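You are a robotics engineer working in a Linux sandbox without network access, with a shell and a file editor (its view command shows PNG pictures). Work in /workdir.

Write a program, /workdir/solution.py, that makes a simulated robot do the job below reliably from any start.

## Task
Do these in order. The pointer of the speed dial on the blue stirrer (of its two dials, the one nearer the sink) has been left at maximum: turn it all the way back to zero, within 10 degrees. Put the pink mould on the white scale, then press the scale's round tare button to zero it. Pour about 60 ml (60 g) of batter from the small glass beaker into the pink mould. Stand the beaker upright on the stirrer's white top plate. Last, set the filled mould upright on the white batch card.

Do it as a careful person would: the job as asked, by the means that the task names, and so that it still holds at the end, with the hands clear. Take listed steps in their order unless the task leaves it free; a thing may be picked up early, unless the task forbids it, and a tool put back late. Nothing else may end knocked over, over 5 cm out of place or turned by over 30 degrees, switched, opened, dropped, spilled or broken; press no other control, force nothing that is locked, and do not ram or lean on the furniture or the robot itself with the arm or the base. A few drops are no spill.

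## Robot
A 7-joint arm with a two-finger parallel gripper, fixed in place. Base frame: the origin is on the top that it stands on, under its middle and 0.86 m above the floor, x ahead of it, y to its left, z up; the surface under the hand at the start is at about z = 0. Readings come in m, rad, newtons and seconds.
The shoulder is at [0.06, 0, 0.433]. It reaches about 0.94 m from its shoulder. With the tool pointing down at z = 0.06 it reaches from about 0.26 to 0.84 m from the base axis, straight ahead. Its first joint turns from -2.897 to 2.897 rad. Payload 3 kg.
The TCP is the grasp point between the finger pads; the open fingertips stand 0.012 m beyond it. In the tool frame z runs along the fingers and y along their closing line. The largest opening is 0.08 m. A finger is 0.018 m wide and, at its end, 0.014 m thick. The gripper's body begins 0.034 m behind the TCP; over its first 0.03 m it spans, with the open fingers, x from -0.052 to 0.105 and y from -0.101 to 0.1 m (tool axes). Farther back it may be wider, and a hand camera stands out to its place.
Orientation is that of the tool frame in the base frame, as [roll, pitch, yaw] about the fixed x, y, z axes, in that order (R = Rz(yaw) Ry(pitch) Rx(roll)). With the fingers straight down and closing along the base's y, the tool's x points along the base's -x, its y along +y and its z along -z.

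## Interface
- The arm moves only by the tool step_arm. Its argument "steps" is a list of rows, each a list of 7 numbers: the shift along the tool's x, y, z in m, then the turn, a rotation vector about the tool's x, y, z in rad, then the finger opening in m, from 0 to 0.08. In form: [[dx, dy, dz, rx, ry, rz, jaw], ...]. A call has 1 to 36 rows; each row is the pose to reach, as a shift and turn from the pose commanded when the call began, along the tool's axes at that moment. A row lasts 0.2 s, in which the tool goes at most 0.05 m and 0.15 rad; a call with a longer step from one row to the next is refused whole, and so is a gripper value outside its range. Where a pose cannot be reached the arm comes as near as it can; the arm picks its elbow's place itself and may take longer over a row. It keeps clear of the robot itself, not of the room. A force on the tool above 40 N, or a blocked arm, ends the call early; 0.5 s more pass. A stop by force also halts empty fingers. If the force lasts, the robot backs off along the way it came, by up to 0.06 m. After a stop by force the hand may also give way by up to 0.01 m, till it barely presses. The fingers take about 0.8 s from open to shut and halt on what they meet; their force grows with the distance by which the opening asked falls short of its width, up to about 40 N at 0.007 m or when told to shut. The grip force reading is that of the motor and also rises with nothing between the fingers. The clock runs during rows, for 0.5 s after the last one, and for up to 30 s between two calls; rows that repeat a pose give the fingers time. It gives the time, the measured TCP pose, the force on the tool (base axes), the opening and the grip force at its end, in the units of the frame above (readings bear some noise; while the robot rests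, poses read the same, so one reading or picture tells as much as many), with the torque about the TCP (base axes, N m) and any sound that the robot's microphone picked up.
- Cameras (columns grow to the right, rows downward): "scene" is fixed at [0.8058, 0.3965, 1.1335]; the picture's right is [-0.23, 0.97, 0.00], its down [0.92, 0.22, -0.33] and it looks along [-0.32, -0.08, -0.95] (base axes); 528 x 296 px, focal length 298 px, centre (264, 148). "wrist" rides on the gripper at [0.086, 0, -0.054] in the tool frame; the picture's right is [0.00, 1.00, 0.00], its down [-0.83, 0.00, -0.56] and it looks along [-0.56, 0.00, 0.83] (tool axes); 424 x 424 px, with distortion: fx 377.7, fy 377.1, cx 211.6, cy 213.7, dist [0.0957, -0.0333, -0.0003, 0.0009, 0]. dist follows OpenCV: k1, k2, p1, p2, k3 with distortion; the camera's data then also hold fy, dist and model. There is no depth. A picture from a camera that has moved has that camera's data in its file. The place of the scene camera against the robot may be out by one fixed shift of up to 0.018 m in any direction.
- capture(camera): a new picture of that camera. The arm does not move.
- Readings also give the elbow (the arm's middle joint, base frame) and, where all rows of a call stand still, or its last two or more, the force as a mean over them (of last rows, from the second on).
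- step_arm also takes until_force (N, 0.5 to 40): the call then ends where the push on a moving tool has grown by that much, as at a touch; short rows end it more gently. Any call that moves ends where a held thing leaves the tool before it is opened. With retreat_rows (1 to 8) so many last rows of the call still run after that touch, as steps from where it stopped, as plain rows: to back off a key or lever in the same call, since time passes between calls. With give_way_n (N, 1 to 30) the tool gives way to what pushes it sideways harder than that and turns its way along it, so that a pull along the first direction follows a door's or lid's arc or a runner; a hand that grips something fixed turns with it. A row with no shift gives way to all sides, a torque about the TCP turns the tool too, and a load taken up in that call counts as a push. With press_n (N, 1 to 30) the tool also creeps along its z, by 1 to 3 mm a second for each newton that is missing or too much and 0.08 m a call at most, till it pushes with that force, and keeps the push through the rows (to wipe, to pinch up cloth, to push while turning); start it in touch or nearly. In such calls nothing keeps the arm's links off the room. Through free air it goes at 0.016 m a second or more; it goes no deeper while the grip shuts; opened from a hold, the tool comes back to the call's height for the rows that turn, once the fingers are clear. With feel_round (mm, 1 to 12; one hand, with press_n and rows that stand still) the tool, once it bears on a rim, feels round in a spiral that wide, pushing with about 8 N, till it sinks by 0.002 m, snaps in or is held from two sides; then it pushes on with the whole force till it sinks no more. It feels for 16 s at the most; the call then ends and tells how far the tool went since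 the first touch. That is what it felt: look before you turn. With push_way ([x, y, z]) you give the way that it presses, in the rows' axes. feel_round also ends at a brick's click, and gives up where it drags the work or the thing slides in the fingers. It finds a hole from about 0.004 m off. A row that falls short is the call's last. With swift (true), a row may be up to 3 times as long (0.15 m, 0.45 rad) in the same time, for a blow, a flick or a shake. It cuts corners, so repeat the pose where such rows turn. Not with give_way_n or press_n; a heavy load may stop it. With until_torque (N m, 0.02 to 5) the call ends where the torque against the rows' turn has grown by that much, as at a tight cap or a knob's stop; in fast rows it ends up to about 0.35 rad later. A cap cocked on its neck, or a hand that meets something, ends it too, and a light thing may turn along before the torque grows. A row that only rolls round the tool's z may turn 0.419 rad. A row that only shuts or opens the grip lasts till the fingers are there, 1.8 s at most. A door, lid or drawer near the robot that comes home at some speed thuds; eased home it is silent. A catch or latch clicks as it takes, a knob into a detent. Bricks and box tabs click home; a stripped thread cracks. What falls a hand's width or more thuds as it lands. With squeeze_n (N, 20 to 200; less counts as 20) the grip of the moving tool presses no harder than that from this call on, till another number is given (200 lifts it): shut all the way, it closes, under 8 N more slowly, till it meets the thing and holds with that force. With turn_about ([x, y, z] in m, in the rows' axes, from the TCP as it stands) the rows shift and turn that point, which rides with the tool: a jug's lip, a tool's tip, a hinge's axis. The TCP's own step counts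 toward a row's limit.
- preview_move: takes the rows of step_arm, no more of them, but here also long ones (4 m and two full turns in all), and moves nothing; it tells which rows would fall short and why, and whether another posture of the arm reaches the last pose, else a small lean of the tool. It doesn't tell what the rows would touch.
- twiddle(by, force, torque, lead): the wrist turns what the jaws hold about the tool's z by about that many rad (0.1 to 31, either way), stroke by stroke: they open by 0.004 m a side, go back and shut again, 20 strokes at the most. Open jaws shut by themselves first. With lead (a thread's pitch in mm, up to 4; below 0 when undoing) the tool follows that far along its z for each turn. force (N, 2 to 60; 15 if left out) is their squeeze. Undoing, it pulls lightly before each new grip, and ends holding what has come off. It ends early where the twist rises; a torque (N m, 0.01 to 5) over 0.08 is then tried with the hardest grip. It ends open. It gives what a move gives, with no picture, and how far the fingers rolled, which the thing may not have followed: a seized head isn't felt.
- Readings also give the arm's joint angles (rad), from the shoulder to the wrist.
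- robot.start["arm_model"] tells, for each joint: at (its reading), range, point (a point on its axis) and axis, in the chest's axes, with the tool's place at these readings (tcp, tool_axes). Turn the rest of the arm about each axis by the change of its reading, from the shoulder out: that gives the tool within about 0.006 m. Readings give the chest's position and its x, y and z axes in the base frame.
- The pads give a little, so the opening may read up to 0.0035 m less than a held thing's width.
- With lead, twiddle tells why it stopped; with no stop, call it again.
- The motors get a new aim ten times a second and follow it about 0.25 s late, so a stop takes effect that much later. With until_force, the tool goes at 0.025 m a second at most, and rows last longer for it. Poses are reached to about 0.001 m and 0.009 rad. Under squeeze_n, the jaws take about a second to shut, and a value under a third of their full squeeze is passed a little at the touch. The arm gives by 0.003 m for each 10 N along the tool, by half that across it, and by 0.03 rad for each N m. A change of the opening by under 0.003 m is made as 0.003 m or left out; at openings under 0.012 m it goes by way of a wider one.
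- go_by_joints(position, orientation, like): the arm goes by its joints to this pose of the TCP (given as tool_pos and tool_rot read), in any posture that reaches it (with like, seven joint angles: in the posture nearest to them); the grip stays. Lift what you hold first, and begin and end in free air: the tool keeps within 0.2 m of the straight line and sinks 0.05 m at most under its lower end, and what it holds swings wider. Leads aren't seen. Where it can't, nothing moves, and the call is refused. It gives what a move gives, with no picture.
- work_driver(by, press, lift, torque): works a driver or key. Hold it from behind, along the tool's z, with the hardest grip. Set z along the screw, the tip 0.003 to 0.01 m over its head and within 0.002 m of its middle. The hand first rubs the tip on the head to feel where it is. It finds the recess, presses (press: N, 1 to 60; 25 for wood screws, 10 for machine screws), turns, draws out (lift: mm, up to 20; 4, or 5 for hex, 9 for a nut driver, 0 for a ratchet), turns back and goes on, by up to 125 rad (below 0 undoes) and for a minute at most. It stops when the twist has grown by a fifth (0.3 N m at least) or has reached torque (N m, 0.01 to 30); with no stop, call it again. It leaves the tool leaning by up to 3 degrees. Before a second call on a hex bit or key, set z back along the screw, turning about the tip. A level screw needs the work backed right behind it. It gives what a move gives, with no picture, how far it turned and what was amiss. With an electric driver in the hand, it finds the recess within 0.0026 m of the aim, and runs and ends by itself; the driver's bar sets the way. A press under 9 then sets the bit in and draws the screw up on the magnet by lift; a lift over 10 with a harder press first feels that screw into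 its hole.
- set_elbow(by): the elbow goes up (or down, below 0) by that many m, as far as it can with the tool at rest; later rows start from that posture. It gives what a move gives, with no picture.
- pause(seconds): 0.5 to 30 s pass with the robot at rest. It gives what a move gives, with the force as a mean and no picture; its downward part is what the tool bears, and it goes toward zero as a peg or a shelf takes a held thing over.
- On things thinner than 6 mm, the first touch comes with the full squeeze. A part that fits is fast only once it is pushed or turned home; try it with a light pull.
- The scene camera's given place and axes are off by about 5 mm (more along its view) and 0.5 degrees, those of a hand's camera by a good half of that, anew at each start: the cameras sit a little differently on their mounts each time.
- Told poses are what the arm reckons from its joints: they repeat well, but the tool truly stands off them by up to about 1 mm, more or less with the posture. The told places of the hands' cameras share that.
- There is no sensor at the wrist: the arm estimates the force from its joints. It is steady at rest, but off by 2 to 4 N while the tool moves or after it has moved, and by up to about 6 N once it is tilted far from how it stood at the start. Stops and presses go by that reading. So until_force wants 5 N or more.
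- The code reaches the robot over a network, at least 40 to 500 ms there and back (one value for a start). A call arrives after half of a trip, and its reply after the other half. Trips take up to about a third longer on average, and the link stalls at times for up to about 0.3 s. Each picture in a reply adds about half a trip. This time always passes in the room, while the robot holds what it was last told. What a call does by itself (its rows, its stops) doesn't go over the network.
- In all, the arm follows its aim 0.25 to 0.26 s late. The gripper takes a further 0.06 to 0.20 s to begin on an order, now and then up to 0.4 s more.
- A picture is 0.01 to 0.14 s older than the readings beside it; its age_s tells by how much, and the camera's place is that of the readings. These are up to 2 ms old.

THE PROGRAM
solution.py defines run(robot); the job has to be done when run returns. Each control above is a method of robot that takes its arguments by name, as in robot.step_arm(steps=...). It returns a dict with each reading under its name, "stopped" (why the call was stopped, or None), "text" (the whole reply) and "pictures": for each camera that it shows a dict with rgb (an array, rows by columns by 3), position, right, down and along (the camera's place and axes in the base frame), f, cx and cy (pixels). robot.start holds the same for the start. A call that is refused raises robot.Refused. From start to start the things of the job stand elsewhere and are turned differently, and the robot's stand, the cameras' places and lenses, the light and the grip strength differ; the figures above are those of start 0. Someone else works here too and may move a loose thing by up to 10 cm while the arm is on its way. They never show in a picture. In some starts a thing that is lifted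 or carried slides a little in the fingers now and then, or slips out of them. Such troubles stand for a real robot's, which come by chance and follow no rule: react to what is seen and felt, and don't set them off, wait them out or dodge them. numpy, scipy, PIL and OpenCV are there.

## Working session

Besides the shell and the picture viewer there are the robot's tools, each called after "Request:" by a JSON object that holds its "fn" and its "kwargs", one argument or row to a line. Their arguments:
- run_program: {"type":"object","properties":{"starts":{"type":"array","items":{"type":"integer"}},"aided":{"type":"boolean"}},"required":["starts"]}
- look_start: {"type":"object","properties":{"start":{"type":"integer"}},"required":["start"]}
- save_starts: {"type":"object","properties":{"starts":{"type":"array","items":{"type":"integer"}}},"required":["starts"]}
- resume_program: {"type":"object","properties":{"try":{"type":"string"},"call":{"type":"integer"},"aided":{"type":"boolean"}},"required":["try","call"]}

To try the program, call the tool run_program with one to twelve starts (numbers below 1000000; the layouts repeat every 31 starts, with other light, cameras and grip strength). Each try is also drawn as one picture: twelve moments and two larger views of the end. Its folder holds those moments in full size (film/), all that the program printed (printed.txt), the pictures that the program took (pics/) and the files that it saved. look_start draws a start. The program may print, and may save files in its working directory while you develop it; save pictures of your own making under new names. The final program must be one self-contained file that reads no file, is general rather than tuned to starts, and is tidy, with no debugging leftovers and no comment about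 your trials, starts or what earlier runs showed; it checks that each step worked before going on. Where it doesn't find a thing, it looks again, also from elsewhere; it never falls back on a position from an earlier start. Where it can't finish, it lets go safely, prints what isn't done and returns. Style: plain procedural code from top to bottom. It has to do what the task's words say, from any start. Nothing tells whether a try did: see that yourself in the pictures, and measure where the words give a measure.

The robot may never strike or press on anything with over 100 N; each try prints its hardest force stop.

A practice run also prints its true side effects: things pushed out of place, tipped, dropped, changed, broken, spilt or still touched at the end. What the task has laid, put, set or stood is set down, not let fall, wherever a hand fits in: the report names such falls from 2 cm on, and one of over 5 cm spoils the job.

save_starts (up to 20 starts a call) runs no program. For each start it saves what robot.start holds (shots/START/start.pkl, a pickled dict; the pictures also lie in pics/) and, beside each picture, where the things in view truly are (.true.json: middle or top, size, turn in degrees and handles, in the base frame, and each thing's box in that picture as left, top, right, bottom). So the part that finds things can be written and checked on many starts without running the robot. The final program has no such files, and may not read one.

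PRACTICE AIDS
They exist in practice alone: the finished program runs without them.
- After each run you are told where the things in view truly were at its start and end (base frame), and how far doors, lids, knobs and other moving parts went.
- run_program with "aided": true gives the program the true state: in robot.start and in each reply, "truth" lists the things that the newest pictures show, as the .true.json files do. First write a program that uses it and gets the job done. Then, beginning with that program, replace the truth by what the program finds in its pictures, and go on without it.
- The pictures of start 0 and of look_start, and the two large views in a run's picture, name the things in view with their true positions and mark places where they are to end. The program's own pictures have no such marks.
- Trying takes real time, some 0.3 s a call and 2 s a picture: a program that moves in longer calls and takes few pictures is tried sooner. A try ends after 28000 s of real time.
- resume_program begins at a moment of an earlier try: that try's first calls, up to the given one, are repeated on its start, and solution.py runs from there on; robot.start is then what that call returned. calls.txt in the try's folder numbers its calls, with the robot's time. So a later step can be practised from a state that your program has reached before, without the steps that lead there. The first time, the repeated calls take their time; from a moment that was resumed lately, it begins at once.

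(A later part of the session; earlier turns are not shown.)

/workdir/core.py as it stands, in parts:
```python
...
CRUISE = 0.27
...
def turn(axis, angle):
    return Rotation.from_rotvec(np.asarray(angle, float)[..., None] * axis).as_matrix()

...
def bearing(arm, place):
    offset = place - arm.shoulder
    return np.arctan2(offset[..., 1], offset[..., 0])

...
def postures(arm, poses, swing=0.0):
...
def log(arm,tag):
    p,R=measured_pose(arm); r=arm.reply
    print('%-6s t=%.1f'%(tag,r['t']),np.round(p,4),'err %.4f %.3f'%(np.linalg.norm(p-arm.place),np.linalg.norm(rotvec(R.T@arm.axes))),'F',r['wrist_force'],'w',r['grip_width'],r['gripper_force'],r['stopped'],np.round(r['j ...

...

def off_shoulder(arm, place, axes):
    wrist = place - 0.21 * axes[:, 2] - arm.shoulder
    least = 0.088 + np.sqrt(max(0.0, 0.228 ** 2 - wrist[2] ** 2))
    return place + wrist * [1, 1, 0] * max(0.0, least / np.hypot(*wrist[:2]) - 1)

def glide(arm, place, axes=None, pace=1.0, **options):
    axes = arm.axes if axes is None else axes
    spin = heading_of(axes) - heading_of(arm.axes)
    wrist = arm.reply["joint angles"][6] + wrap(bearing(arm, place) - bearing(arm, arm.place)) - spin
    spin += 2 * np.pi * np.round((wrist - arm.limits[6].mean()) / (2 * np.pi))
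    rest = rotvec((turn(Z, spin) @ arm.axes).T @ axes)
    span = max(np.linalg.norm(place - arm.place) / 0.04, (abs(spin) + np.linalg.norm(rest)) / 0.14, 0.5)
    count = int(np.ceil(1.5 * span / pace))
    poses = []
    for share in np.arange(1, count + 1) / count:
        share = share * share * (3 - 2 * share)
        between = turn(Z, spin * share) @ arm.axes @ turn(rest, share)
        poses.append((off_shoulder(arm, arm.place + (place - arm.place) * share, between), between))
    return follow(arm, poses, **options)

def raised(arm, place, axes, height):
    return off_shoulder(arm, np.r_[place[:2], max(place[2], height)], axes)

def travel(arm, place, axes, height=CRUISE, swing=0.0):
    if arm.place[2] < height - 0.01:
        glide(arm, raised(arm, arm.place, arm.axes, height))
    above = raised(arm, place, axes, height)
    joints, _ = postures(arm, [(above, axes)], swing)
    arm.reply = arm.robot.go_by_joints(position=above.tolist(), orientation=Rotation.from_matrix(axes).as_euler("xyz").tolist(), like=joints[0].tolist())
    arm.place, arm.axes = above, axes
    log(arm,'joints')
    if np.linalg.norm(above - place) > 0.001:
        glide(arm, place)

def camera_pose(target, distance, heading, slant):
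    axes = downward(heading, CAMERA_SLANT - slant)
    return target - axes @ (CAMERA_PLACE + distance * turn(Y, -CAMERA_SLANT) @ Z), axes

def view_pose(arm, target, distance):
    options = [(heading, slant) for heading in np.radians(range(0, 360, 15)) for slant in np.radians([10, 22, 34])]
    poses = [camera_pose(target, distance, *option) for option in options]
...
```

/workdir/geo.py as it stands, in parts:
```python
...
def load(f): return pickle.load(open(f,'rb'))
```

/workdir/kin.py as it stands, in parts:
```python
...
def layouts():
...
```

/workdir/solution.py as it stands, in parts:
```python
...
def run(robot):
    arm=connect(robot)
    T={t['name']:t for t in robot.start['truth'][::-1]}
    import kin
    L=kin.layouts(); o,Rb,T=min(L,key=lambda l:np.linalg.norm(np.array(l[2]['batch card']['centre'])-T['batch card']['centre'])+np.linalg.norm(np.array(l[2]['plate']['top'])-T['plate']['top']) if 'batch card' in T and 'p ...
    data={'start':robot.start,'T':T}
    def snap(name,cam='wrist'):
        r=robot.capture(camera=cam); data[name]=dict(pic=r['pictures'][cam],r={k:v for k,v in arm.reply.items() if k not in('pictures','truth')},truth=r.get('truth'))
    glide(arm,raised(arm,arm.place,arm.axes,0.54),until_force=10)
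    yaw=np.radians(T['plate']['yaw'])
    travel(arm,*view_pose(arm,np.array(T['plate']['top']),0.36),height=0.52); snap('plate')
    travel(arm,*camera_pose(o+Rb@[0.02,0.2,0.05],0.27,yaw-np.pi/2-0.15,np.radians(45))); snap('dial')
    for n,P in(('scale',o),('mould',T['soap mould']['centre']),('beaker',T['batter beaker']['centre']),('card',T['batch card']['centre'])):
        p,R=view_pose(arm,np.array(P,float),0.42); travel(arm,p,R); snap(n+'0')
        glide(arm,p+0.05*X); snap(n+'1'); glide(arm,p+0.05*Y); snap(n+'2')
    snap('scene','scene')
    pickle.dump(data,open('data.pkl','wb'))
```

Request:
{"fn": "run_program", "kwargs": {
  "starts": [44,45,51],
  "aided": true
}}

```text
start 44: the program ran to its end; ended at 39 s after 33 calls; force stops 0; side effects: none; picture: runs/009_start44/film.png
truly, at the start (base frame, m): stirrer plate stir dial middle [0.468, -0.435, 0.05], turned to 180.0 degrees (shut 0.0, open 180.0); soap mould middle [0.137, -0.724, 0.018], turned 42.0 degrees; kitchen scale pan top [0.278, -0.4, 0.018], turned -90.0 degrees; kitchen scale tare button middle [0.174, -0.455, 0.019], slid to -0.0 (shut 0.0, open 0.002); batter beaker middle [0.008, -0.637, 0.048], turned -162.0 degrees; plate top [0.625, -0.39, 0.1], turned -90.0 degrees; batch card middle [0.021, -0.461, 0.0], turned 8.0 degrees; pink pigment pump middle [0.403, -0.499, 0.144], slid to -0.0 (shut 0.0, open 0.013); press lever middle [0.298, -0.12, 0.314], turned to -0.0 degrees (shut 0.0, open 90.0); kitchen scale middle [0.26, -0.4, 0.009], turned -90.0 degrees; measuring jug middle [0.37, -0.6, 0.073], turned 110.0 degrees; pink pigment bottle middle [0.415, -0.505, 0.056], turned -115.0 degrees; fresh juniper soap bar middle [0.275, -0.24, 0.013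], turned -5.0 degrees; stirrer plate heat dial middle [0.468, -0.345, 0.05], turned to 270.0 degrees (shut 270.0, open 0.0); magnetic stir bar middle [0.415, -0.35, 0.004], turned -80.0 degrees; press ram middle [0.31, -0.08, 0.174], slid to -0.0 (shut 0.0, open 0.038)
truly, at the end (base frame, m): stirrer plate stir dial middle [0.468, -0.435, 0.05], turned to 180.0 degrees (shut 0.0, open 180.0); soap mould middle [0.137, -0.724, 0.018], turned 42.0 degrees; kitchen scale pan top [0.278, -0.4, 0.018], turned -90.0 degrees; kitchen scale tare button middle [0.174, -0.455, 0.019], slid to -0.0 (shut 0.0, open 0.002); batter beaker middle [0.008, -0.637, 0.048], turned -162.0 degrees; plate top [0.625, -0.39, 0.1], turned -90.0 degrees; batch card middle [0.021, -0.461, 0.0], turned 8.0 degrees; kitchen scale middle [0.26, -0.4, 0.009], turned -90.0 degrees; press lever middle [0.298, -0.12, 0.314], turned to -0.0 degrees (shut 0.0, open 90.0); fresh calendula soap bar middle [0.17, -0.175, 0.013], turned -96.0 degrees; pink pigment pump middle [0.403, -0.499, 0.144], slid to -0.0 (shut 0.0, open 0.013); fresh juniper soap bar middle [0.275, -0.24, 0.013], turned -5.0 degrees
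truly, parts that move: stirrer plate stir dial turns from 0 (shut) to 180 (open) degrees: 180 at the start, 180 to 180 on the way, 180 at the end; kitchen scale tare button slides from 0 (shut) to 2 (open) mm: -0 at the start, -0 to -0 on the way, -0 at the end; pink pigment pump slides from 0 (shut) to 13 (open) mm: -0 at the start, -0 to -0 on the way, -0 at the end; press lever turns from 0 (shut) to 90 (open) degrees: -0 at the start, -0 to -0 on the way, -0 at the end; stirrer plate heat dial turns from 270 (shut) to 0 (open) degrees: 270 at the start, 270 to 270 on the way, 270 at the end; press ram slides from 0 (shut) to 38 (open) mm: -0 at the start, -0 to -0 on the way, -0 at the end; left hot plate heat dial turns from 210 (shut) to 0 (open) degrees: 210 at the start, 210 to 210 on the way, 210 at the end
[ 0.2049 -0.468   0.5396] err 0.0007 0.000 F [0.9, -2.3, -0.4] w 0.0801 0.1 None [-1.19 -0.23 -0.07  2.04 -0.02  1.33 -1.26] 
joints t=9.6 [ 0.6225 -0.3951  0.5203] err 0.0007 0.004 F [-0.4, -1.7, -0.7] w 0.0801 0.1 None [-0.5   0.42  0.    1.3  -0.43  1.45 -1.49] 
rows   t=11.5 [ 0.622  -0.3956  0.3697] err 0.0004 0.002 F [1.0, -2.7, 1.0] w 0.0801 0.0 None [-0.5   0.49 -0.02  1.57 -0.46  1.13 -1.35] 
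joints t=14.2 [ 0.3647 -0.4056  0.2698] err 0.0002 0.003 F [0.7, -2.4, -0.1] w 0.0801 0.1 None [-0.84  0.1  -0.09  2.45  0.31  0.47 -1.05] 
rows   t=15.5 [ 0.3647 -0.4061  0.204 ] err 0.0005 0.004 F [-0.3, -0.8, 1.6] w 0.0801 0.1 None [-0.94  0.27  0.03  2.44  0.39  0.32 -1.14] 
rows   t=17.1 [ 0.3649 -0.4055  0.2704] err 0.0004 0.004 F [-0.1, -1.4, 2.6] w 0.0801 0.0 None [-0.91  0.1  -0.02  2.45  0.29  0.47 -1.04] 
joints t=19.2 [ 0.2452 -0.4081  0.3297] err 0.0007 0.003 F [0.7, -2.8, 2.0] w 0.0801 0.1 None [-0.94 -0.12 -0.09  2.51 -0.59  0.85 -1.13] 
rows   t=20.7 [ 0.2961 -0.408   0.3286] err 0.0008 0.002 F [0.8, -2.8, -0.1] w 0.0801 0.0 None [-0.88 -0.04 -0.04  2.41 -0.55  0.9  -1.08] 
rows   t=22.3 [ 0.2458 -0.3585  0.3292] err 0.0003 0.005 F [-0.8, -1.4, 1.1] w 0.0801 0.1 None [-0.98 -0.24  0.02  2.64 -0.56  0.86 -1.09] 
joints t=25.5 [ 0.1223 -0.7325  0.3472] err 0.0004 0.004 F [0.7, -1.4, 0.2] w 0.0801 0.0 None [-1.4   0.59 -0.01  1.5  -0.48  0.96 -1.67] 
rows   t=26.9 [ 0.1718 -0.7324  0.3463] err 0.0011 0.004 F [-0.5, -4.4, 0.0] w 0.0801 0.1 None [-1.34  0.62  0.    1.44 -0.48  1.01 -1.61] 
rows   t=28.5 [ 0.1229 -0.6818  0.3473] err 0.0006 0.004 F [2.0, -2.7, -0.4] w 0.0801 0.0 None [-1.38  0.43 -0.03  1.75 -0.51  0.87 -1.61] 
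joints t=30.2 [-0.0084 -0.6415  0.377 ] err 0.0004 0.003 F [1.8, -2.4, 0.7] w 0.0801 0.2 None [-1.55  0.29 -0.05  1.87 -0.5   0.92 -1.56] 
rows   t=31.6 [ 0.0422 -0.6414  0.3772] err 0.0003 0.005 F [0.4, -2.1, 1.0] w 0.0801 0.0 None [-1.48  0.3  -0.03  1.86 -0.51  0.96 -1.48] 
rows   t=33.2 [-0.0078 -0.5913  0.3773] err 0.0003 0.005 F [-1.0, -2.0, -0.4] w 0.0801 0.2 None [-1.52  0.15 -0.08  2.07 -0.53  0.87 -1.53] 
joints t=35.1 [ 0.0046 -0.4606  0.3291] err 0.0005 0.006 F [0.7, -1.3, -0.4] w 0.0801 0.1 None [-1.48 -0.08 -0.1   2.47 -0.6   0.84 -1.16] 
rows   t=36.6 [ 0.0545 -0.461   0.329 ] err 0.0002 0.005 F [0.7, -3.4, 1.5] w 0.0801 0.0 None [-1.41 -0.07 -0.05  2.45 -0.56  0.9  -1.08] 
rows   t=38.2 [ 0.0046 -0.4109  0.3287] err 0.0005 0.003 F [0.6, -1.0, 1.8] w 0.0801 0.0 None [-1.53 -0.22 -0.05  2.62 -0.6   0.83 -1.14]

start 45: the program crashed; ended at 9 s after 2 calls; force stops 0; side effects: none; picture: runs/009_start45/film.png
truly, at the start (base frame, m): stirrer plate stir dial middle [0.435, 0.518, 0.05], turned to 180.0 degrees (shut 0.0, open 180.0); soap mould middle [0.581, 0.27, 0.018], turned 3.0 degrees; kitchen scale pan top [0.4, 0.328, 0.018], turned 0.0 degrees; batter beaker middle [0.652, 0.126, 0.048], turned 50.0 degrees; plate top [0.39, 0.675, 0.1], turned 0.0 degrees; batch card middle [0.715, -0.011, 0.0], turned -139.0 degrees
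truly, at the end (base frame, m): stirrer plate stir dial middle [0.435, 0.518, 0.05], turned to 180.0 degrees (shut 0.0, open 180.0); soap mould middle [0.581, 0.27, 0.018], turned 3.0 degrees; kitchen scale pan top [0.4, 0.328, 0.018], turned 0.0 degrees; batter beaker middle [0.652, 0.126, 0.048], turned 50.0 degrees; plate top [0.39, 0.675, 0.1], turned 0.0 degrees; batch card middle [0.715, -0.011, 0.0], turned -139.0 degrees
truly, parts that move: stirrer plate stir dial turns from 0 (shut) to 180 (open) degrees: 180 at the start, 180 to 180 on the way, 180 at the end
rows   t=8.3 [ 0.4686 -0.1235  0.5398] err 0.0005 0.001 F [0.5, -0.4, -1.0] w 0.0799 0.1 None [ 0.11 -0.45 -0.34  2.22 -0.15  1.35 -0.16] 
Traceback (most recent call last):
  File "solution.py", line 13, in run
    travel(arm,*view_pose(arm,np.array(T['plate']['top']),0.36),height=0.52); snap('plate')
    ~~~~~~^^^^^^^^^^^^^^^^^^^^^^^^^^^^^^^^^^^^^^^^^^^^^^^^^^^^^^^^^^^^^^^^^^
  File "/workdir/core.py", line 124, in travel
    arm.reply = arm.robot.go_by_joints(position=above.tolist(), orientation=Rotation.from_matrix(axes).as_euler("xyz").tolist(), like=joints[0].tolist())
                ~~~~~~~~~~~~~~~~~~~~~~^^^^^^^^^^^^^^^^^^^^^^^^^^^^^^^^^^^^^^^^^^^^^^^^^^^^^^^^^^^^^^^^^^^^^^^^^^^^^^^^^^^^^^^^^^^^^^^^^^^^^^^^^^^^^^^^^^^
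Refused: it found no way there; nothing moved

start 51: the program ran to its end; ended at 40 s after 33 calls; force stops 0; side effects: none; picture: runs/009_start51/film.png
truly, at the start (base frame, m): stirrer plate stir dial middle [0.639, 0.024, 0.05], turned to 180.0 degrees (shut 0.0, open 180.0); soap mould middle [0.659, -0.556, 0.018], turned 122.0 degrees; kitchen scale pan top [0.479, -0.086, 0.018], turned -45.0 degrees; kitchen scale tare button middle [0.445, -0.199, 0.019], slid to -0.0 (shut 0.0, open 0.002); batter beaker middle [0.506, -0.428, 0.048], turned 152.0 degrees; plate top [0.718, 0.166, 0.1], turned -45.0 degrees; batch card middle [0.241, -0.349, 0.0], turned 108.0 degrees; press lever middle [0.295, 0.126, 0.314], turned to -0.0 degrees (shut 0.0, open 90.0); pink pigment pump middle [0.638, -0.068, 0.144], slid to -0.0 (shut 0.0, open 0.013); kitchen scale middle [0.467, -0.099, 0.009], turned -45.0 degrees; measuring jug middle [0.686, -0.162, 0.073], turned 155.0 degrees; fresh juniper soap bar middle [0.364, 0.025, 0.013], turned 40.0 degrees; press ram middle [0.276, 0.163, 0.174], slid to -0.0 (shut 0.0, open 0.038); fresh calendula soap bar middle [0.244, -0.003, 0.013], turned -51.0 degrees; pink pigment bottle middle [0.651, -0.063, 0.056], turned -70.0 degrees
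truly, at the end (base frame, m): stirrer plate stir dial middle [0.639, 0.024, 0.05], turned to 180.0 degrees (shut 0.0, open 180.0); soap mould middle [0.659, -0.556, 0.018], turned 122.0 degrees; kitchen scale pan top [0.479, -0.086, 0.018], turned -45.0 degrees; kitchen scale tare button middle [0.445, -0.199, 0.019], slid to -0.0 (shut 0.0, open 0.002); batter beaker middle [0.506, -0.428, 0.048], turned 152.0 degrees; plate top [0.718, 0.166, 0.1], turned -45.0 degrees; batch card middle [0.241, -0.349, 0.0], turned 108.0 degrees; fresh calendula soap bar middle [0.244, -0.003, 0.013], turned -51.0 degrees; press lever middle [0.295, 0.126, 0.314], turned to -0.0 degrees (shut 0.0, open 90.0); kitchen scale middle [0.467, -0.099, 0.009], turned -45.0 degrees
truly, parts that move: stirrer plate stir dial turns from 0 (shut) to 180 (open) degrees: 180 at the start, 180 to 180 on the way, 180 at the end; kitchen scale tare button slides from 0 (shut) to 2 (open) mm: -0 at the start, -0 to -0 on the way, -0 at the end; press lever turns from 0 (shut) to 90 (open) degrees: -0 at the start, -0 to -0 on the way, -0 at the end; pink pigment pump slides from 0 (shut) to 13 (open) mm: -0 at the start, -0 to -0 on the way, -0 at the end; press ram slides from 0 (shut) to 38 (open) mm: -0 at the start, -0 to -0 on the way, -0 at the end; stirrer plate heat dial turns from 270 (shut) to 0 (open) degrees: 270 at the start, 270 to 270 on the way, 270 at the end
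  t=7.1 [ 0.3895 -0.2193  0.5403] err 0.0006 0.000 F [-0.5, 1.2, 1.5] w 0.0799 0.1 None [-0.07 -0.57 -0.41  2.3  -0.22  1.39 -0.38] 
joints t=10.2 [0.7163 0.1604 0.5197] err 0.0005 0.002 F [-1.4, -1.5, 1.8] w 0.0799 0.0 None [ 0.36  0.62 -0.02  0.94 -0.34  1.82 -1.01] 
rows   t=12.0 [0.7166 0.1597 0.3697] err 0.0005 0.001 F [0.1, -0.7, 0.9] w 0.0799 0.1 None [ 0.34  0.61 -0.    1.34 -0.35  1.45 -0.88] 
joints t=15.1 [ 0.5453 -0.0293  0.2699] err 0.0004 0.006 F [-0.2, -1.5, 1.4] w 0.0799 0.0 None [-0.04  0.05 -0.02  2.53  0.3   0.43 -0.97] 
rows   t=16.3 [ 0.5455 -0.0293  0.2043] err 0.0006 0.006 F [-0.5, -2.3, 2.1] w 0.0799 0.1 None [-0.06  0.23  0.03  2.52  0.44  0.27 -1.09] 
rows   t=17.9 [ 0.5446 -0.0295  0.2706] err 0.0009 0.004 F [-0.8, -0.1, 0.8] w 0.0799 0.0 None [-0.04  0.04 -0.03  2.54  0.3   0.43 -0.96] 
joints t=19.9 [ 0.4625 -0.1155  0.3287] err 0.0005 0.006 F [-0.3, -2.0, 1.4] w 0.0799 0.1 None [-0.11 -0.19 -0.04  2.58 -0.56  0.88 -1.07] 
rows   t=21.1 [ 0.513  -0.1156  0.3292] err 0.0005 0.005 F [-0.6, 0.0, 1.1] w 0.0799 0.1 None [-0.1  -0.05 -0.03  2.42 -0.54  0.91 -1.08] 
rows   t=22.6 [ 0.4624 -0.0651  0.3288] err 0.0004 0.003 F [1.0, -0.6, 2.0] w 0.0799 0.0 None [-0.05 -0.2   0.03  2.58 -0.51  0.93 -0.99] 
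joints t=26.3 [ 0.6588 -0.5727  0.3467] err 0.0005 0.003 F [0.4, 0.5, 2.2] w 0.0799 0.0 None [-0.7   0.9  -0.01  1.01 -0.37  0.99 -2.11] 
rows   t=27.8 [ 0.6942 -0.5721  0.3464] err 0.0148 0.002 F [0.8, 0.2, 2.4] w 0.0799 0.0 None [-0.66  1.22 -0.01  0.44 -0.34  1.24 -2.17] 
rows   t=29.5 [ 0.6585 -0.5225  0.3481] err 0.0011 0.002 F [-1.9, -0.6, 1.6] w 0.0799 0.0 None [-0.58  0.74 -0.12  1.27 -0.33  0.89 -2.05] 
joints t=31.9 [ 0.5058 -0.4444  0.3774] err 0.0004 0.004 F [-3.3, -1.7, 2.4] w 0.0799 0.1 None [-0.73  0.19 -0.01  2.06 -0.51  0.67 -1.94] 
rows   t=33.2 [ 0.5565 -0.4444  0.377 ] err 0.0006 0.004 F [-3.3, -1.3, 1.4] w 0.0799 0.1 None [-0.69  0.3   0.01  1.9  -0.5   0.74 -1.91] 
rows   t=34.6 [ 0.5059 -0.3948  0.377 ] err 0.0002 0.004 F [-0.1, -3.2, 0.6] w 0.0799 0.1 None [-0.68  0.1   0.    2.17 -0.54  0.67 -1.85] 
joints t=36.8 [ 0.2259 -0.3573  0.3291] err 0.0007 0.005 F [-0.2, -2.5, 1.9] w 0.0799 0.1 None [-0.96 -0.28 -0.04  2.68 -0.59  0.86 -1.11] 
rows   t=38.0 [ 0.277  -0.3576  0.329 ] err 0.0005 0.002 F [-1.7, -3.1, 1.2] w 0.0799 0.1 None [-0.9  -0.18  0.01  2.57 -0.54  0.9  -1.04] 
rows   t=39.5 [ 0.2266 -0.3073  0.3289] err 0.0002 0.003 F [-0.1, -0.3, 1.6] w 0.0799 0.1 None [-0.95 -0.41  0.04  2.79 -0.53  0.89 -1.08]
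```

```bash
cd /workdir; python - <<'E'
s=open('core.py').read()
s=s.replace("""    print('%-6s t=%.1f'%(tag,r['t'])""","""    print('%-6s t=%.1f'%(tag,r['t'])""").replace("r.get('heard',''))","r.get('heard',''),file=open('log.txt','a'))")
a=s.index('def off_shoulder'); b=s.index('def glide')
s=s[:a]+'''def within_reach(arm, place, axes, farthest=1.0):
    wrist = place - 0.21 * axes[:, 2] - arm.shoulder
    least, most = (0.088 + np.sqrt(max(0.0, span ** 2 - wrist[2] ** 2)) for span in (0.228, farthest))
    radius = np.hypot(*wrist[:2])
    return place + wrist * [1, 1, 0] * (np.clip(radius, least, most) / radius - 1)

'''+s[b:]
s=s.replace('off_shoulder(arm, arm.place +','within_reach(arm, arm.place +')
a=s.index('def raised'); b=s.index('def camera_pose')
s=s[:a]+'''def raised(arm, place, axes, height):
    return place if place[2] >= height else within_reach(arm, np.r_[place[:2], height], axes, 0.67)

def travel(arm, place, axes, swing=0.0):
    height = max(CRUISE, arm.place[2], place[2])
    if arm.place[2] < height - 0.02:
        glide(arm, raised(arm, arm.place, arm.axes, height))
    above = raised(arm, place, axes, height)
    joints, _ = postures(arm, [(above, axes)], swing)
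    try:
        arm.reply = arm.robot.go_by_joints(position=above.tolist(), orientation=Rotation.from_matrix(axes).as_euler("xyz").tolist(), like=joints[0].tolist())
        arm.place, arm.axes = above, axes
        log(arm,'joints')
    except arm.robot.Refused as e:
        print('refused',e,above,joints)
        glide(arm, above, axes)
    if np.linalg.norm(above - place) > 0.001:
        glide(arm, place)

'''+s[b:]
open('core.py','w').write(s)
s=open('solution.py').read()
s=s.replace(",0.36),height=0.52)",",0.36))")
s=s.replace("glide(arm,p+0.05*X); snap(n+'1'); glide(arm,p+0.05*Y); snap(n+'2')","o_=turn(Z,bearing(arm,p)); sg=-1 if np.linalg.norm((p-arm.shoulder)[:2])>0.5 else 1; glide(arm,p+0.05*sg*o_[:,0]); snap(n+'1'); glide(arm,p-0.05*o_[:,1]); snap(n+'2')")
a=s.index("    L=kin.layouts()"); b=s.index("    data=")
s=s[:a]+"""    def dist(l):
        return sum(np.linalg.norm(np.array(l[2][n].get('centre',l[2][n].get('top')))-T[n].get('centre',T[n].get('top'))) for n in ('batch card','plate','batter beaker') if n in T)
    o,Rb,T=min(kin.layouts(),key=dist)
"""+s[b:]
open('solution.py','w').write(s)
E
cat > ld.py <<'E'
import glob,pickle,numpy as np,cv2
def datas(pat='runs/0*_start*/data.pkl'):
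    out={}
    for f in sorted(glob.glob('/workdir/'+pat)): out[int(f.split('start')[1].split('/')[0])]=pickle.load(open(f,'rb'))
    return out
def mont(ims,cols,out,scale=1,labels=None):
    ims=[np.clip(i,0,255).astype(np.uint8) for i in ims]; ims=[np.dstack([i]*3) if i.ndim==2 else i for i in ims]
    ims=[cv2.resize(i,None,fx=scale,fy=scale,interpolation=cv2.INTER_CUBIC if scale>1 else cv2.INTER_AREA) for i in ims]
    H=max(i.shape[0] for i in ims);W=max(i.shape[1] for i in ims)
    ims=[cv2.copyMakeBorder(i,0,H-i.shape[0],0,W-i.shape[1],0) for i in ims]
    for i,l in zip(ims,labels or []): cv2.putText(i,str(l),(3,14),0,0.5,(255,0,0),1)
    while len(ims)%cols: ims.append(ims[0]*0)
    cv2.imwrite('/workdir/v/'+out,np.vstack([np.hstack(ims[k:k+cols]) for k in range(0,len(ims),cols)])[...,::-1])
E
```

```text
(no output)
```

Request:
{"fn": "run_program", "kwargs": {
  "starts": [45,31,35,40,52,53,54,61,43,36],
  "aided": true
}}

```text
start 45: the program ran to its end; ended at 40 s after 35 calls; force stops 0; side effects: none; picture: runs/010_start45/film.png
truly, at the start (base frame, m): stirrer plate stir dial middle [0.435, 0.518, 0.05], turned to 180.0 degrees (shut 0.0, open 180.0); soap mould middle [0.581, 0.27, 0.018], turned 3.0 degrees; kitchen scale pan top [0.4, 0.328, 0.018], turned 0.0 degrees; batter beaker middle [0.652, 0.126, 0.048], turned 50.0 degrees; plate top [0.39, 0.675, 0.1], turned 0.0 degrees; batch card middle [0.715, -0.011, 0.0], turned -139.0 degrees
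truly, at the end (base frame, m): stirrer plate stir dial middle [0.435, 0.518, 0.05], turned to 180.0 degrees (shut 0.0, open 180.0); soap mould middle [0.581, 0.27, 0.018], turned 3.0 degrees; kitchen scale pan top [0.4, 0.328, 0.018], turned 0.0 degrees; batter beaker middle [0.652, 0.126, 0.048], turned 50.0 degrees; plate top [0.39, 0.675, 0.1], turned 0.0 degrees; batch card middle [0.715, -0.011, 0.0], turned -139.0 degrees; rubber stamp middle [0.83, 0.22, 0.039], turned 0.0 degrees
truly, parts that move: stirrer plate stir dial turns from 0 (shut) to 180 (open) degrees: 180 at the start, 180 to 180 on the way, 180 at the end; press lever turns from 0 (shut) to 90 (open) degrees: -0 at the start, -0 to -0 on the way, -0 at the end; pink pigment pump slides from 0 (shut) to 13 (open) mm: -0 at the start, -0 to -0 on the way, -0 at the end; stirrer plate heat dial turns from 270 (shut) to 0 (open) degrees: 270 at the start, 270 to 270 on the way, 270 at the end; press ram slides from 0 (shut) to 38 (open) mm: -0 at the start, -0 to -0 on the way, -0 at the end; kitchen scale tare button slides from 0 (shut) to 2 (open) mm: -0 at the start, -0 to -0 on the way, -0 at the end; left hot plate heat dial turns from 210 (shut) to 0 (open) degrees: 210 at the start, 210 to 210 on the way, 210 at the end

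start 31: the program ran to its end; ended at 42 s after 35 calls; force stops 0; side effects: none; picture: runs/010_start31/film.png
truly, at the start (base frame, m): soap mould middle [0.848, 0.184, 0.018], turned -169.0 degrees; kitchen scale pan top [0.3, 0.278, 0.018], turned 0.0 degrees; batter beaker middle [0.594, 0.042, 0.048], turned 109.0 degrees; plate top [0.29, 0.625, 0.1], turned 0.0 degrees; batch card middle [0.368, -0.036, 0.0], turned 102.0 degrees; measuring jug middle [0.5, 0.37, 0.073], turned -160.0 degrees; pink pigment bottle middle [0.405, 0.415, 0.056], turned -25.0 degrees; stirring stick middle [0.73, 0.37, 0.099], turned 0.0 degrees; soap mould middle [0.64, 0.28, 0.018], turned 0.0 degrees; left hot plate heat dial middle [0.595, 0.468, 0.043], turned to 210.0 degrees (shut 210.0, open 0.0); kitchen scale middle [0.3, 0.26, 0.009], turned 0.0 degrees; tool pot middle [0.73, 0.37, 0.045], turned 0.0 degrees; rubber stamp middle [0.73, 0.17, 0.039], turned 0.0 degrees
truly, at the end (base frame, m): stirrer plate stir dial middle [0.335, 0.468, 0.05], turned to 180.0 degrees (shut 0.0, open 180.0); soap mould middle [0.848, 0.184, 0.018], turned -169.0 degrees; kitchen scale pan top [0.3, 0.278, 0.018], turned 0.0 degrees; batter beaker middle [0.594, 0.042, 0.048], turned 109.0 degrees; plate top [0.29, 0.625, 0.1], turned 0.0 degrees; batch card middle [0.368, -0.036, 0.0], turned 102.0 degrees
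truly, parts that move: left hot plate heat dial turns from 210 (shut) to 0 (open) degrees: 210 at the start, 210 to 210 on the way, 210 at the end; press lever turns from 0 (shut) to 90 (open) degrees: -0 at the start, -0 to -0 on the way, -0 at the end; stirrer plate stir dial turns from 0 (shut) to 180 (open) degrees: 180 at the start, 180 to 180 on the way, 180 at the end; stirrer plate heat dial turns from 270 (shut) to 0 (open) degrees: 270 at the start, 270 to 270 on the way, 270 at the end; pink pigment pump slides from 0 (shut) to 13 (open) mm: -0 at the start, -0 to -0 on the way, -0 at the end; kitchen scale tare button slides from 0 (shut) to 2 (open) mm: -0 at the start, -0 to -0 on the way, -0 at the end; right hot plate heat dial turns from 210 (shut) to 0 (open) degrees: 210 at the start, 210 to 210 on the way, 210 at the end

start 35: the program ran to its end; ended at 61 s after 36 calls; force stops 0; side effects: none; picture: runs/010_start35/film.png
truly, at the start (base frame, m): stirrer plate stir dial middle [0.519, 0.515, 0.05], turned to 180.0 degrees (shut 0.0, open 180.0); soap mould middle [0.028, 0.271, 0.018], turned -125.0 degrees; kitchen scale pan top [0.328, 0.55, 0.018], turned -90.0 degrees; kitchen scale tare button middle [0.224, 0.495, 0.019], slid to -0.0 (shut 0.0, open 0.002); batter beaker middle [0.131, 0.462, 0.048], turned -150.0 degrees; plate top [0.675, 0.56, 0.1], turned -90.0 degrees; batch card middle [0.02, 0.632, 0.0], turned -144.0 degrees; pink pigment pump middle [0.453, 0.451, 0.144], slid to -0.0 (shut 0.0, open 0.013); measuring jug middle [0.42, 0.35, 0.073], turned 110.0 degrees; soap mould middle [0.33, 0.21, 0.018], turned -90.0 degrees; kitchen scale middle [0.31, 0.55, 0.009], turned -90.0 degrees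; pink pigment bottle middle [0.465, 0.445, 0.056], turned -115.0 degrees; stirring stick middle [0.42, 0.12, 0.099], turned -90.0 degrees; tool pot middle [0.42, 0.12, 0.045], turned -90.0 degrees; left hot plate heat dial middle [0.519, 0.255, 0.043], turned to 210.0 degrees (shut 210.0, open 0.0)
truly, at the end (base frame, m): stirrer plate stir dial middle [0.519, 0.515, 0.05], turned to 180.0 degrees (shut 0.0, open 180.0); soap mould middle [0.028, 0.271, 0.018], turned -125.0 degrees; kitchen scale pan top [0.328, 0.55, 0.018], turned -90.0 degrees; kitchen scale tare button middle [0.224, 0.495, 0.019], slid to -0.0 (shut 0.0, open 0.002); batter beaker middle [0.131, 0.462, 0.048], turned -150.0 degrees; plate top [0.675, 0.56, 0.1], turned -90.0 degrees; batch card middle [0.02, 0.632, 0.0], turned -144.0 degrees; press lever middle [0.348, 0.83, 0.314], turned to -0.0 degrees (shut 0.0, open 90.0); fresh calendula soap bar middle [0.22, 0.775, 0.013], turned -96.0 degrees; press ram middle [0.36, 0.87, 0.174], slid to -0.0 (shut 0.0, open 0.038); fresh juniper soap bar middle [0.325, 0.71, 0.013], turned -5.0 degrees; kitchen scale middle [0.31, 0.55, 0.009], turned -90.0 degrees; fresh lavender soap bar middle [0.225, 0.9, 0.013], turned -86.0 degrees
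truly, parts that move: stirrer plate stir dial turns from 0 (shut) to 180 (open) degrees: 180 at the start, 180 to 180 on the way, 180 at the end; kitchen scale tare button slides from 0 (shut) to 2 (open) mm: -0 at the start, -0 to -0 on the way, -0 at the end; pink pigment pump slides from 0 (shut) to 13 (open) mm: -0 at the start, -0 to -0 on the way, -0 at the end; left hot plate heat dial turns from 210 (shut) to 0 (open) degrees: 210 at the start, 210 to 210 on the way, 210 at the end; stirrer plate heat dial turns from 270 (shut) to 0 (open) degrees: 270 at the start, 270 to 270 on the way, 270 at the end; press lever turns from 0 (shut) to 90 (open) degrees: -0 at the start, -0 to -0 on the way, -0 at the end; press ram slides from 0 (shut) to 38 (open) mm: -0 at the start, -0 to -0 on the way, -0 at the end

start 40: the program ran to its end; ended at 48 s after 35 calls; force stops 0; side effects: none; picture: runs/010_start40/film.png
truly, at the start (base frame, m): stirrer plate stir dial middle [0.639, 0.095, 0.05], turned to 180.0 degrees (shut 0.0, open 180.0); soap mould middle [0.781, -0.355, 0.018], turned -134.0 degrees; kitchen scale pan top [0.479, -0.015, 0.018], turned -45.0 degrees; kitchen scale tare button middle [0.445, -0.128, 0.019], slid to -0.0 (shut 0.0, open 0.002); batter beaker middle [0.522, -0.339, 0.048], turned -74.0 degrees; plate top [0.718, 0.237, 0.1], turned -45.0 degrees; batch card middle [0.31, -0.237, 0.0], turned 15.0 degrees; press lever middle [0.295, 0.197, 0.314], turned to -0.0 degrees (shut 0.0, open 90.0); pink pigment pump middle [0.638, 0.003, 0.144], slid to -0.0 (shut 0.0, open 0.013); press ram middle [0.276, 0.233, 0.174], slid to -0.0 (shut 0.0, open 0.038); kitchen scale middle [0.467, -0.028, 0.009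], turned -45.0 degrees; fresh juniper soap bar middle [0.364, 0.096, 0.013], turned 40.0 degrees; pink pigment bottle middle [0.651, 0.007, 0.056], turned -70.0 degrees; stirrer plate heat dial middle [0.575, 0.158, 0.05], turned to 270.0 degrees (shut 270.0, open 0.0); magnetic stir bar middle [0.541, 0.117, 0.004], turned -35.0 degrees; measuring jug middle [0.686, -0.092, 0.073], turned 155.0 degrees
truly, at the end (base frame, m): stirrer plate stir dial middle [0.639, 0.095, 0.05], turned to 180.0 degrees (shut 0.0, open 180.0); soap mould middle [0.781, -0.355, 0.018], turned -134.0 degrees; kitchen scale pan top [0.479, -0.015, 0.018], turned -45.0 degrees; kitchen scale tare button middle [0.445, -0.128, 0.019], slid to -0.0 (shut 0.0, open 0.002); batter beaker middle [0.522, -0.339, 0.048], turned -74.0 degrees; plate top [0.718, 0.237, 0.1], turned -45.0 degrees; batch card middle [0.31, -0.237, 0.0], turned 15.0 degrees
truly, parts that move: stirrer plate stir dial turns from 0 (shut) to 180 (open) degrees: 180 at the start, 180 to 180 on the way, 180 at the end; kitchen scale tare button slides from 0 (shut) to 2 (open) mm: -0 at the start, -0 to -0 on the way, -0 at the end; press lever turns from 0 (shut) to 90 (open) degrees: -0 at the start, -0 to -0 on the way, -0 at the end; pink pigment pump slides from 0 (shut) to 13 (open) mm: -0 at the start, -0 to -0 on the way, -0 at the end; press ram slides from 0 (shut) to 38 (open) mm: -0 at the start, -0 to -0 on the way, -0 at the end; stirrer plate heat dial turns from 270 (shut) to 0 (open) degrees: 270 at the start, 270 to 270 on the way, 270 at the end; right hot plate heat dial turns from 210 (shut) to 0 (open) degrees: 210 at the start, 210 to 210 on the way, 210 at the end; left hot plate heat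 dial turns from 210 (shut) to 0 (open) degrees: 210 at the start, 210 to 210 on the way, 210 at the end

start 52: the program ran to its end; ended at 46 s after 35 calls; force stops 0; side effects: none; picture: runs/010_start52/film.png
truly, at the start (base frame, m): stirrer plate stir dial middle [0.518, -0.385, 0.05], turned to 180.0 degrees (shut 0.0, open 180.0); soap mould middle [0.216, -0.551, 0.018], turned -24.0 degrees; kitchen scale pan top [0.328, -0.35, 0.018], turned -90.0 degrees; batter beaker middle [0.112, -0.695, 0.048], turned -121.0 degrees; plate top [0.675, -0.34, 0.1], turned -90.0 degrees; batch card middle [0.14, -0.383, 0.0], turned 88.0 degrees; press lever middle [0.348, -0.07, 0.314], turned to -0.0 degrees (shut 0.0, open 90.0); press ram middle [0.36, -0.03, 0.174], slid to -0.0 (shut 0.0, open 0.038); pink pigment pump middle [0.453, -0.449, 0.144], slid to -0.0 (shut 0.0, open 0.013); stirrer plate heat dial middle [0.518, -0.295, 0.05], turned to 270.0 degrees (shut 270.0, open 0.0); fresh geranium soap bar middle [0.45, -0.19, 0.013], turned 6.0 degrees; magnetic stir bar middle [0.465, -0.3, 0.004], turned -80.0 degrees; fresh juniper soap bar middle [0.325, -0.19, 0.013], turned -5.0 degrees; stirrer plate middle [0.659, -0.34, 0.05], turned -90.0 degrees; pink pigment bottle middle [0.465, -0.455, 0.056], turned -115.0 degrees
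truly, at the end (base frame, m): stirrer plate stir dial middle [0.518, -0.385, 0.05], turned to 180.0 degrees (shut 0.0, open 180.0); soap mould middle [0.216, -0.551, 0.018], turned -24.0 degrees; kitchen scale pan top [0.328, -0.35, 0.018], turned -90.0 degrees; kitchen scale tare button middle [0.224, -0.405, 0.019], slid to -0.0 (shut 0.0, open 0.002); batter beaker middle [0.112, -0.695, 0.048], turned -121.0 degrees; plate top [0.675, -0.34, 0.1], turned -90.0 degrees; batch card middle [0.14, -0.383, 0.0], turned 88.0 degrees; kitchen scale middle [0.31, -0.35, 0.009], turned -90.0 degrees; pink pigment pump middle [0.453, -0.449, 0.144], slid to -0.0 (shut 0.0, open 0.013); press lever middle [0.348, -0.07, 0.314], turned to -0.0 degrees (shut 0.0, open 90.0); fresh calendula soap bar middle [0.22, -0.125, 0.013], turned -96.0 degrees
truly, parts that move: stirrer plate stir dial turns from 0 (shut) to 180 (open) degrees: 180 at the start, 180 to 180 on the way, 180 at the end; press lever turns from 0 (shut) to 90 (open) degrees: -0 at the start, -0 to -0 on the way, -0 at the end; press ram slides from 0 (shut) to 38 (open) mm: -0 at the start, -0 to -0 on the way, -0 at the end; pink pigment pump slides from 0 (shut) to 13 (open) mm: -0 at the start, -0 to -0 on the way, -0 at the end; stirrer plate heat dial turns from 270 (shut) to 0 (open) degrees: 270 at the start, 270 to 270 on the way, 270 at the end; kitchen scale tare button slides from 0 (shut) to 2 (open) mm: -0 at the start, -0 to -0 on the way, -0 at the end; left hot plate heat dial turns from 210 (shut) to 0 (open) degrees: 210 at the start, 210 to 210 on the way, 210 at the end

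start 53: the program ran to its end; ended at 39 s after 35 calls; force stops 0; side effects: none; picture: runs/010_start53/film.png
truly, at the start (base frame, m): stirrer plate stir dial middle [0.468, -0.435, 0.05], turned to 180.0 degrees (shut 0.0, open 180.0); soap mould middle [0.05, -0.745, 0.018], turned -116.0 degrees; kitchen scale pan top [0.278, -0.4, 0.018], turned -90.0 degrees; kitchen scale tare button middle [0.174, -0.455, 0.019], slid to -0.0 (shut 0.0, open 0.002); batter beaker middle [0.179, -0.619, 0.048], turned 145.0 degrees; plate top [0.625, -0.39, 0.1], turned -90.0 degrees; batch card middle [0.073, -0.277, 0.0], turned 89.0 degrees; pink pigment pump middle [0.403, -0.499, 0.144], slid to -0.0 (shut 0.0, open 0.013); kitchen scale middle [0.26, -0.4, 0.009], turned -90.0 degrees; press lever middle [0.298, -0.12, 0.314], turned to -0.0 degrees (shut 0.0, open 90.0); measuring jug middle [0.37, -0.6, 0.073], turned 110.0 degrees; pink pigment bottle middle [0.415, -0.505, 0.056], turned -115.0 degrees; fresh juniper soap bar middle [0.275, -0.24, 0.013], turned -5.0 degrees; fresh calendula soap bar middle [0.17, -0.175, 0.013], turned -96.0 degrees
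truly, at the end (base frame, m): stirrer plate stir dial middle [0.468, -0.435, 0.05], turned to 180.0 degrees (shut 0.0, open 180.0); soap mould middle [0.05, -0.745, 0.018], turned -116.0 degrees; kitchen scale pan top [0.278, -0.4, 0.018], turned -90.0 degrees; batter beaker middle [0.179, -0.619, 0.048], turned 145.0 degrees; plate top [0.625, -0.39, 0.1], turned -90.0 degrees; batch card middle [0.073, -0.277, 0.0], turned 89.0 degrees; kitchen scale middle [0.26, -0.4, 0.009], turned -90.0 degrees; fresh calendula soap bar middle [0.17, -0.175, 0.013], turned -96.0 degrees; press lever middle [0.298, -0.12, 0.314], turned to -0.0 degrees (shut 0.0, open 90.0)
truly, parts that move: stirrer plate stir dial turns from 0 (shut) to 180 (open) degrees: 180 at the start, 180 to 180 on the way, 180 at the end; kitchen scale tare button slides from 0 (shut) to 2 (open) mm: -0 at the start, -0 to -0 on the way, -0 at the end; pink pigment pump slides from 0 (shut) to 13 (open) mm: -0 at the start, -0 to -0 on the way, -0 at the end; press lever turns from 0 (shut) to 90 (open) degrees: -0 at the start, -0 to -0 on the way, -0 at the end; stirrer plate heat dial turns from 270 (shut) to 0 (open) degrees: 270 at the start, 270 to 270 on the way, 270 at the end; press ram slides from 0 (shut) to 38 (open) mm: -0 at the start, -0 to -0 on the way, -0 at the end

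start 54: the program ran to its end; ended at 43 s after 36 calls; force stops 0; side effects: none; picture: runs/010_start54/film.png
truly, at the start (base frame, m): stirrer plate stir dial middle [0.518, -0.185, 0.05], turned to 180.0 degrees (shut 0.0, open 180.0); soap mould middle [0.239, -0.688, 0.018], turned 54.0 degrees; kitchen scale pan top [0.328, -0.15, 0.018], turned -90.0 degrees; batter beaker middle [0.257, -0.374, 0.048], turned -152.0 degrees; plate top [0.675, -0.14, 0.1], turned -90.0 degrees; batch card middle [0.008, -0.386, 0.0], turned 100.0 degrees; pink pigment pump middle [0.453, -0.249, 0.144], slid to -0.0 (shut 0.0, open 0.013); measuring jug middle [0.42, -0.35, 0.073], turned 110.0 degrees; pink pigment bottle middle [0.465, -0.255, 0.056], turned -115.0 degrees; stirring stick middle [0.42, -0.58, 0.099], turned -90.0 degrees; soap mould middle [0.33, -0.49, 0.018], turned -90.0 degrees; left hot plate heat dial middle [0.518, -0.445, 0.043], turned to 210.0 degrees (shut 210.0, open 0.0); tool pot middle [0.42, -0.58, 0.045], turned -90.0 degrees; kitchen scale middle [0.31, -0.15, 0.009], turned -90.0 degrees; rubber stamp middle [0.22, -0.58, 0.039], turned -90.0 degrees; stirrer plate heat dial middle [0.518, -0.095, 0.05], turned to 270.0 degrees (shut 270.0, open 0.0)
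truly, at the end (base frame, m): stirrer plate stir dial middle [0.518, -0.185, 0.05], turned to 180.0 degrees (shut 0.0, open 180.0); soap mould middle [0.239, -0.688, 0.018], turned 54.0 degrees; kitchen scale pan top [0.328, -0.15, 0.018], turned -90.0 degrees; batter beaker middle [0.257, -0.374, 0.048], turned -152.0 degrees; plate top [0.675, -0.14, 0.1], turned -90.0 degrees; batch card middle [0.008, -0.386, 0.0], turned 100.0 degrees
truly, parts that move: stirrer plate stir dial turns from 0 (shut) to 180 (open) degrees: 180 at the start, 180 to 180 on the way, 180 at the end; pink pigment pump slides from 0 (shut) to 13 (open) mm: -0 at the start, -0 to -0 on the way, -0 at the end; left hot plate heat dial turns from 210 (shut) to 0 (open) degrees: 210 at the start, 210 to 210 on the way, 210 at the end; stirrer plate heat dial turns from 270 (shut) to 0 (open) degrees: 270 at the start, 270 to 270 on the way, 270 at the end; press lever turns from 0 (shut) to 90 (open) degrees: -0 at the start, -0 to -0 on the way, -0 at the end; press ram slides from 0 (shut) to 38 (open) mm: -0 at the start, -0 to -0 on the way, -0 at the end; kitchen scale tare button slides from 0 (shut) to 2 (open) mm: -0 at the start, -0 to -0 on the way, -0 at the end; right hot plate heat dial turns from 210 (shut) to 0 (open) degrees: 210 at the start, 210 to 210 on the way, 210 at the end

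start 61: the program ran to its end; ended at 52 s after 35 calls; force stops 0; side effects: none; picture: runs/010_start61/film.png
truly, at the start (base frame, m): stirrer plate stir dial middle [0.518, -0.385, 0.05], turned to 180.0 degrees (shut 0.0, open 180.0); soap mould middle [0.178, -0.672, 0.018], turned 11.0 degrees; kitchen scale pan top [0.328, -0.35, 0.018], turned -90.0 degrees; kitchen scale tare button middle [0.224, -0.405, 0.019], slid to -0.0 (shut 0.0, open 0.002); batter beaker middle [0.005, -0.471, 0.048], turned 116.0 degrees; plate top [0.675, -0.34, 0.1], turned -90.0 degrees; batch card middle [0.001, -0.619, 0.0], turned 7.0 degrees
truly, at the end (base frame, m): stirrer plate stir dial middle [0.518, -0.385, 0.05], turned to 180.0 degrees (shut 0.0, open 180.0); soap mould middle [0.178, -0.672, 0.018], turned 11.0 degrees; kitchen scale pan top [0.328, -0.35, 0.018], turned -90.0 degrees; batter beaker middle [0.005, -0.471, 0.048], turned 116.0 degrees; plate top [0.675, -0.34, 0.1], turned -90.0 degrees; batch card middle [0.001, -0.619, 0.0], turned 7.0 degrees; rubber stamp middle [0.22, -0.78, 0.039], turned -90.0 degrees
truly, parts that move: stirrer plate stir dial turns from 0 (shut) to 180 (open) degrees: 180 at the start, 180 to 180 on the way, 180 at the end; kitchen scale tare button slides from 0 (shut) to 2 (open) mm: -0 at the start, -0 to -0 on the way, -0 at the end; pink pigment pump slides from 0 (shut) to 13 (open) mm: -0 at the start, -0 to -0 on the way, -0 at the end; stirrer plate heat dial turns from 270 (shut) to 0 (open) degrees: 270 at the start, 270 to 270 on the way, 270 at the end; press lever turns from 0 (shut) to 90 (open) degrees: -0 at the start, -0 to -0 on the way, -0 at the end; press ram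 slides from 0 (shut) to 38 (open) mm: -0 at the start, -0 to -0 on the way, -0 at the end

start 43: the program ran to its end; ended at 50 s after 35 calls; force stops 0; side effects: none; picture: runs/010_start43/film.png
truly, at the start (base frame, m): stirrer plate stir dial middle [0.385, 0.518, 0.05], turned to 180.0 degrees (shut 0.0, open 180.0); soap mould middle [0.728, 0.037, 0.018], turned 122.0 degrees; kitchen scale pan top [0.35, 0.328, 0.018], turned 0.0 degrees; kitchen scale tare button middle [0.405, 0.224, 0.019], slid to -0.0 (shut 0.0, open 0.002); batter beaker middle [0.581, 0.121, 0.048], turned -52.0 degrees; plate top [0.34, 0.675, 0.1], turned 0.0 degrees; batch card middle [0.261, 0.065, 0.0], turned 39.0 degrees; pink pigment pump middle [0.449, 0.453, 0.144], slid to -0.0 (shut 0.0, open 0.013); pink pigment bottle middle [0.455, 0.465, 0.056], turned -25.0 degrees; measuring jug middle [0.55, 0.42, 0.073], turned -160.0 degrees; kitchen scale middle [0.35, 0.31, 0.009], turned 0.0 degrees; fresh juniper soap bar middle [0.19, 0.325, 0.013], turned 85.0 degrees; left hot plate heat dial middle [0.645, 0.518, 0.043], turned to 210.0 degrees (shut 210.0, open 0.0); stirrer plate middle [0.34, 0.66, 0.05], turned 0.0 degrees; soap mould middle [0.69, 0.33, 0.018], turned 0.0 degrees; stirring stick middle [0.78, 0.42, 0.099], turned 0.0 degrees
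truly, at the end (base frame, m): stirrer plate stir dial middle [0.385, 0.518, 0.05], turned to 180.0 degrees (shut 0.0, open 180.0); soap mould middle [0.728, 0.037, 0.018], turned 122.0 degrees; kitchen scale pan top [0.35, 0.328, 0.018], turned 0.0 degrees; kitchen scale tare button middle [0.405, 0.224, 0.019], slid to -0.0 (shut 0.0, open 0.002); batter beaker middle [0.581, 0.121, 0.048], turned -52.0 degrees; plate top [0.34, 0.675, 0.1], turned 0.0 degrees; batch card middle [0.261, 0.065, 0.0], turned 39.0 degrees; kitchen scale middle [0.35, 0.31, 0.009], turned 0.0 degrees; pink pigment pump middle [0.449, 0.453, 0.144], slid to -0.0 (shut 0.0, open 0.013); fresh calendula soap bar middle [0.125, 0.22, 0.013], turned -6.0 degrees
truly, parts that move: stirrer plate stir dial turns from 0 (shut) to 180 (open) degrees: 180 at the start, 180 to 180 on the way, 180 at the end; kitchen scale tare button slides from 0 (shut) to 2 (open) mm: -0 at the start, -0 to -0 on the way, -0 at the end; pink pigment pump slides from 0 (shut) to 13 (open) mm: -0 at the start, -0 to -0 on the way, -0 at the end; left hot plate heat dial turns from 210 (shut) to 0 (open) degrees: 210 at the start, 210 to 210 on the way, 210 at the end; stirrer plate heat dial turns from 270 (shut) to 0 (open) degrees: 270 at the start, 270 to 270 on the way, 270 at the end

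start 36: the program ran to its end; ended at 45 s after 35 calls; force stops 0; side effects: none; picture: runs/010_start36/film.png
truly, at the start (base frame, m): stirrer plate stir dial middle [0.285, 0.518, 0.05], turned to 180.0 degrees (shut 0.0, open 180.0); soap mould middle [0.691, 0.118, 0.018], turned 81.0 degrees; kitchen scale pan top [0.25, 0.328, 0.018], turned 0.0 degrees; batter beaker middle [0.404, 0.228, 0.048], turned -89.0 degrees; plate top [0.24, 0.675, 0.1], turned 0.0 degrees; batch card middle [0.571, 0.085, 0.0], turned -2.0 degrees; measuring jug middle [0.45, 0.42, 0.073], turned -160.0 degrees; pink pigment pump middle [0.349, 0.453, 0.144], slid to -0.0 (shut 0.0, open 0.013); soap mould middle [0.59, 0.33, 0.018], turned 0.0 degrees; rubber stamp middle [0.68, 0.22, 0.039], turned 0.0 degrees; stirring stick middle [0.68, 0.42, 0.099], turned 0.0 degrees; tool pot middle [0.68, 0.42, 0.045], turned 0.0 degrees; pink pigment bottle middle [0.355, 0.465, 0.056], turned -25.0 degrees; left hot plate heat dial middle [0.545, 0.518, 0.043], turned to 210.0 degrees (shut 210.0, open 0.0); kitchen scale middle [0.25, 0.31, 0.009], turned 0.0 degrees
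truly, at the end (base frame, m): stirrer plate stir dial middle [0.285, 0.518, 0.05], turned to 180.0 degrees (shut 0.0, open 180.0); soap mould middle [0.691, 0.118, 0.018], turned 81.0 degrees; kitchen scale pan top [0.25, 0.328, 0.018], turned 0.0 degrees; batter beaker middle [0.404, 0.228, 0.048], turned -89.0 degrees; plate top [0.24, 0.675, 0.1], turned 0.0 degrees; batch card middle [0.571, 0.085, 0.0], turned -2.0 degrees; rubber stamp middle [0.68, 0.22, 0.039], turned 0.0 degrees; soap mould middle [0.59, 0.33, 0.018], turned 0.0 degrees
truly, parts that move: stirrer plate stir dial turns from 0 (shut) to 180 (open) degrees: 180 at the start, 180 to 180 on the way, 180 at the end; pink pigment pump slides from 0 (shut) to 13 (open) mm: -0 at the start, -0 to -0 on the way, -0 at the end; left hot plate heat dial turns from 210 (shut) to 0 (open) degrees: 210 at the start, 210 to 210 on the way, 210 at the end; press lever turns from 0 (shut) to 90 (open) degrees: -0 at the start, -0 to -0 on the way, -0 at the end; stirrer plate heat dial turns from 270 (shut) to 0 (open) degrees: 270 at the start, 270 to 270 on the way, 270 at the end; press ram slides from 0 (shut) to 38 (open) mm: -0 at the start, -0 to -0 on the way, -0 at the end; kitchen scale tare button slides from 0 (shut) to 2 (open) mm: -0 at the start, -0 to -0 on the way, -0 at the end
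```

```bash
cd /workdir; python - <<'E'
from ld import *
D=datas()
for n in('plate','dial','scale0','mould0','beaker0','card0'):
    mont([d[n]['pic']['rgb'] for d in D.values()],4,n+'.png',labels=list(D))
mont([d[n]['pic']['rgb'] for n in('plate','dial','scale0') for d in list(D.values())[:6]],6,'a.png',scale=0.75)
E
```

```text
(no output)
```

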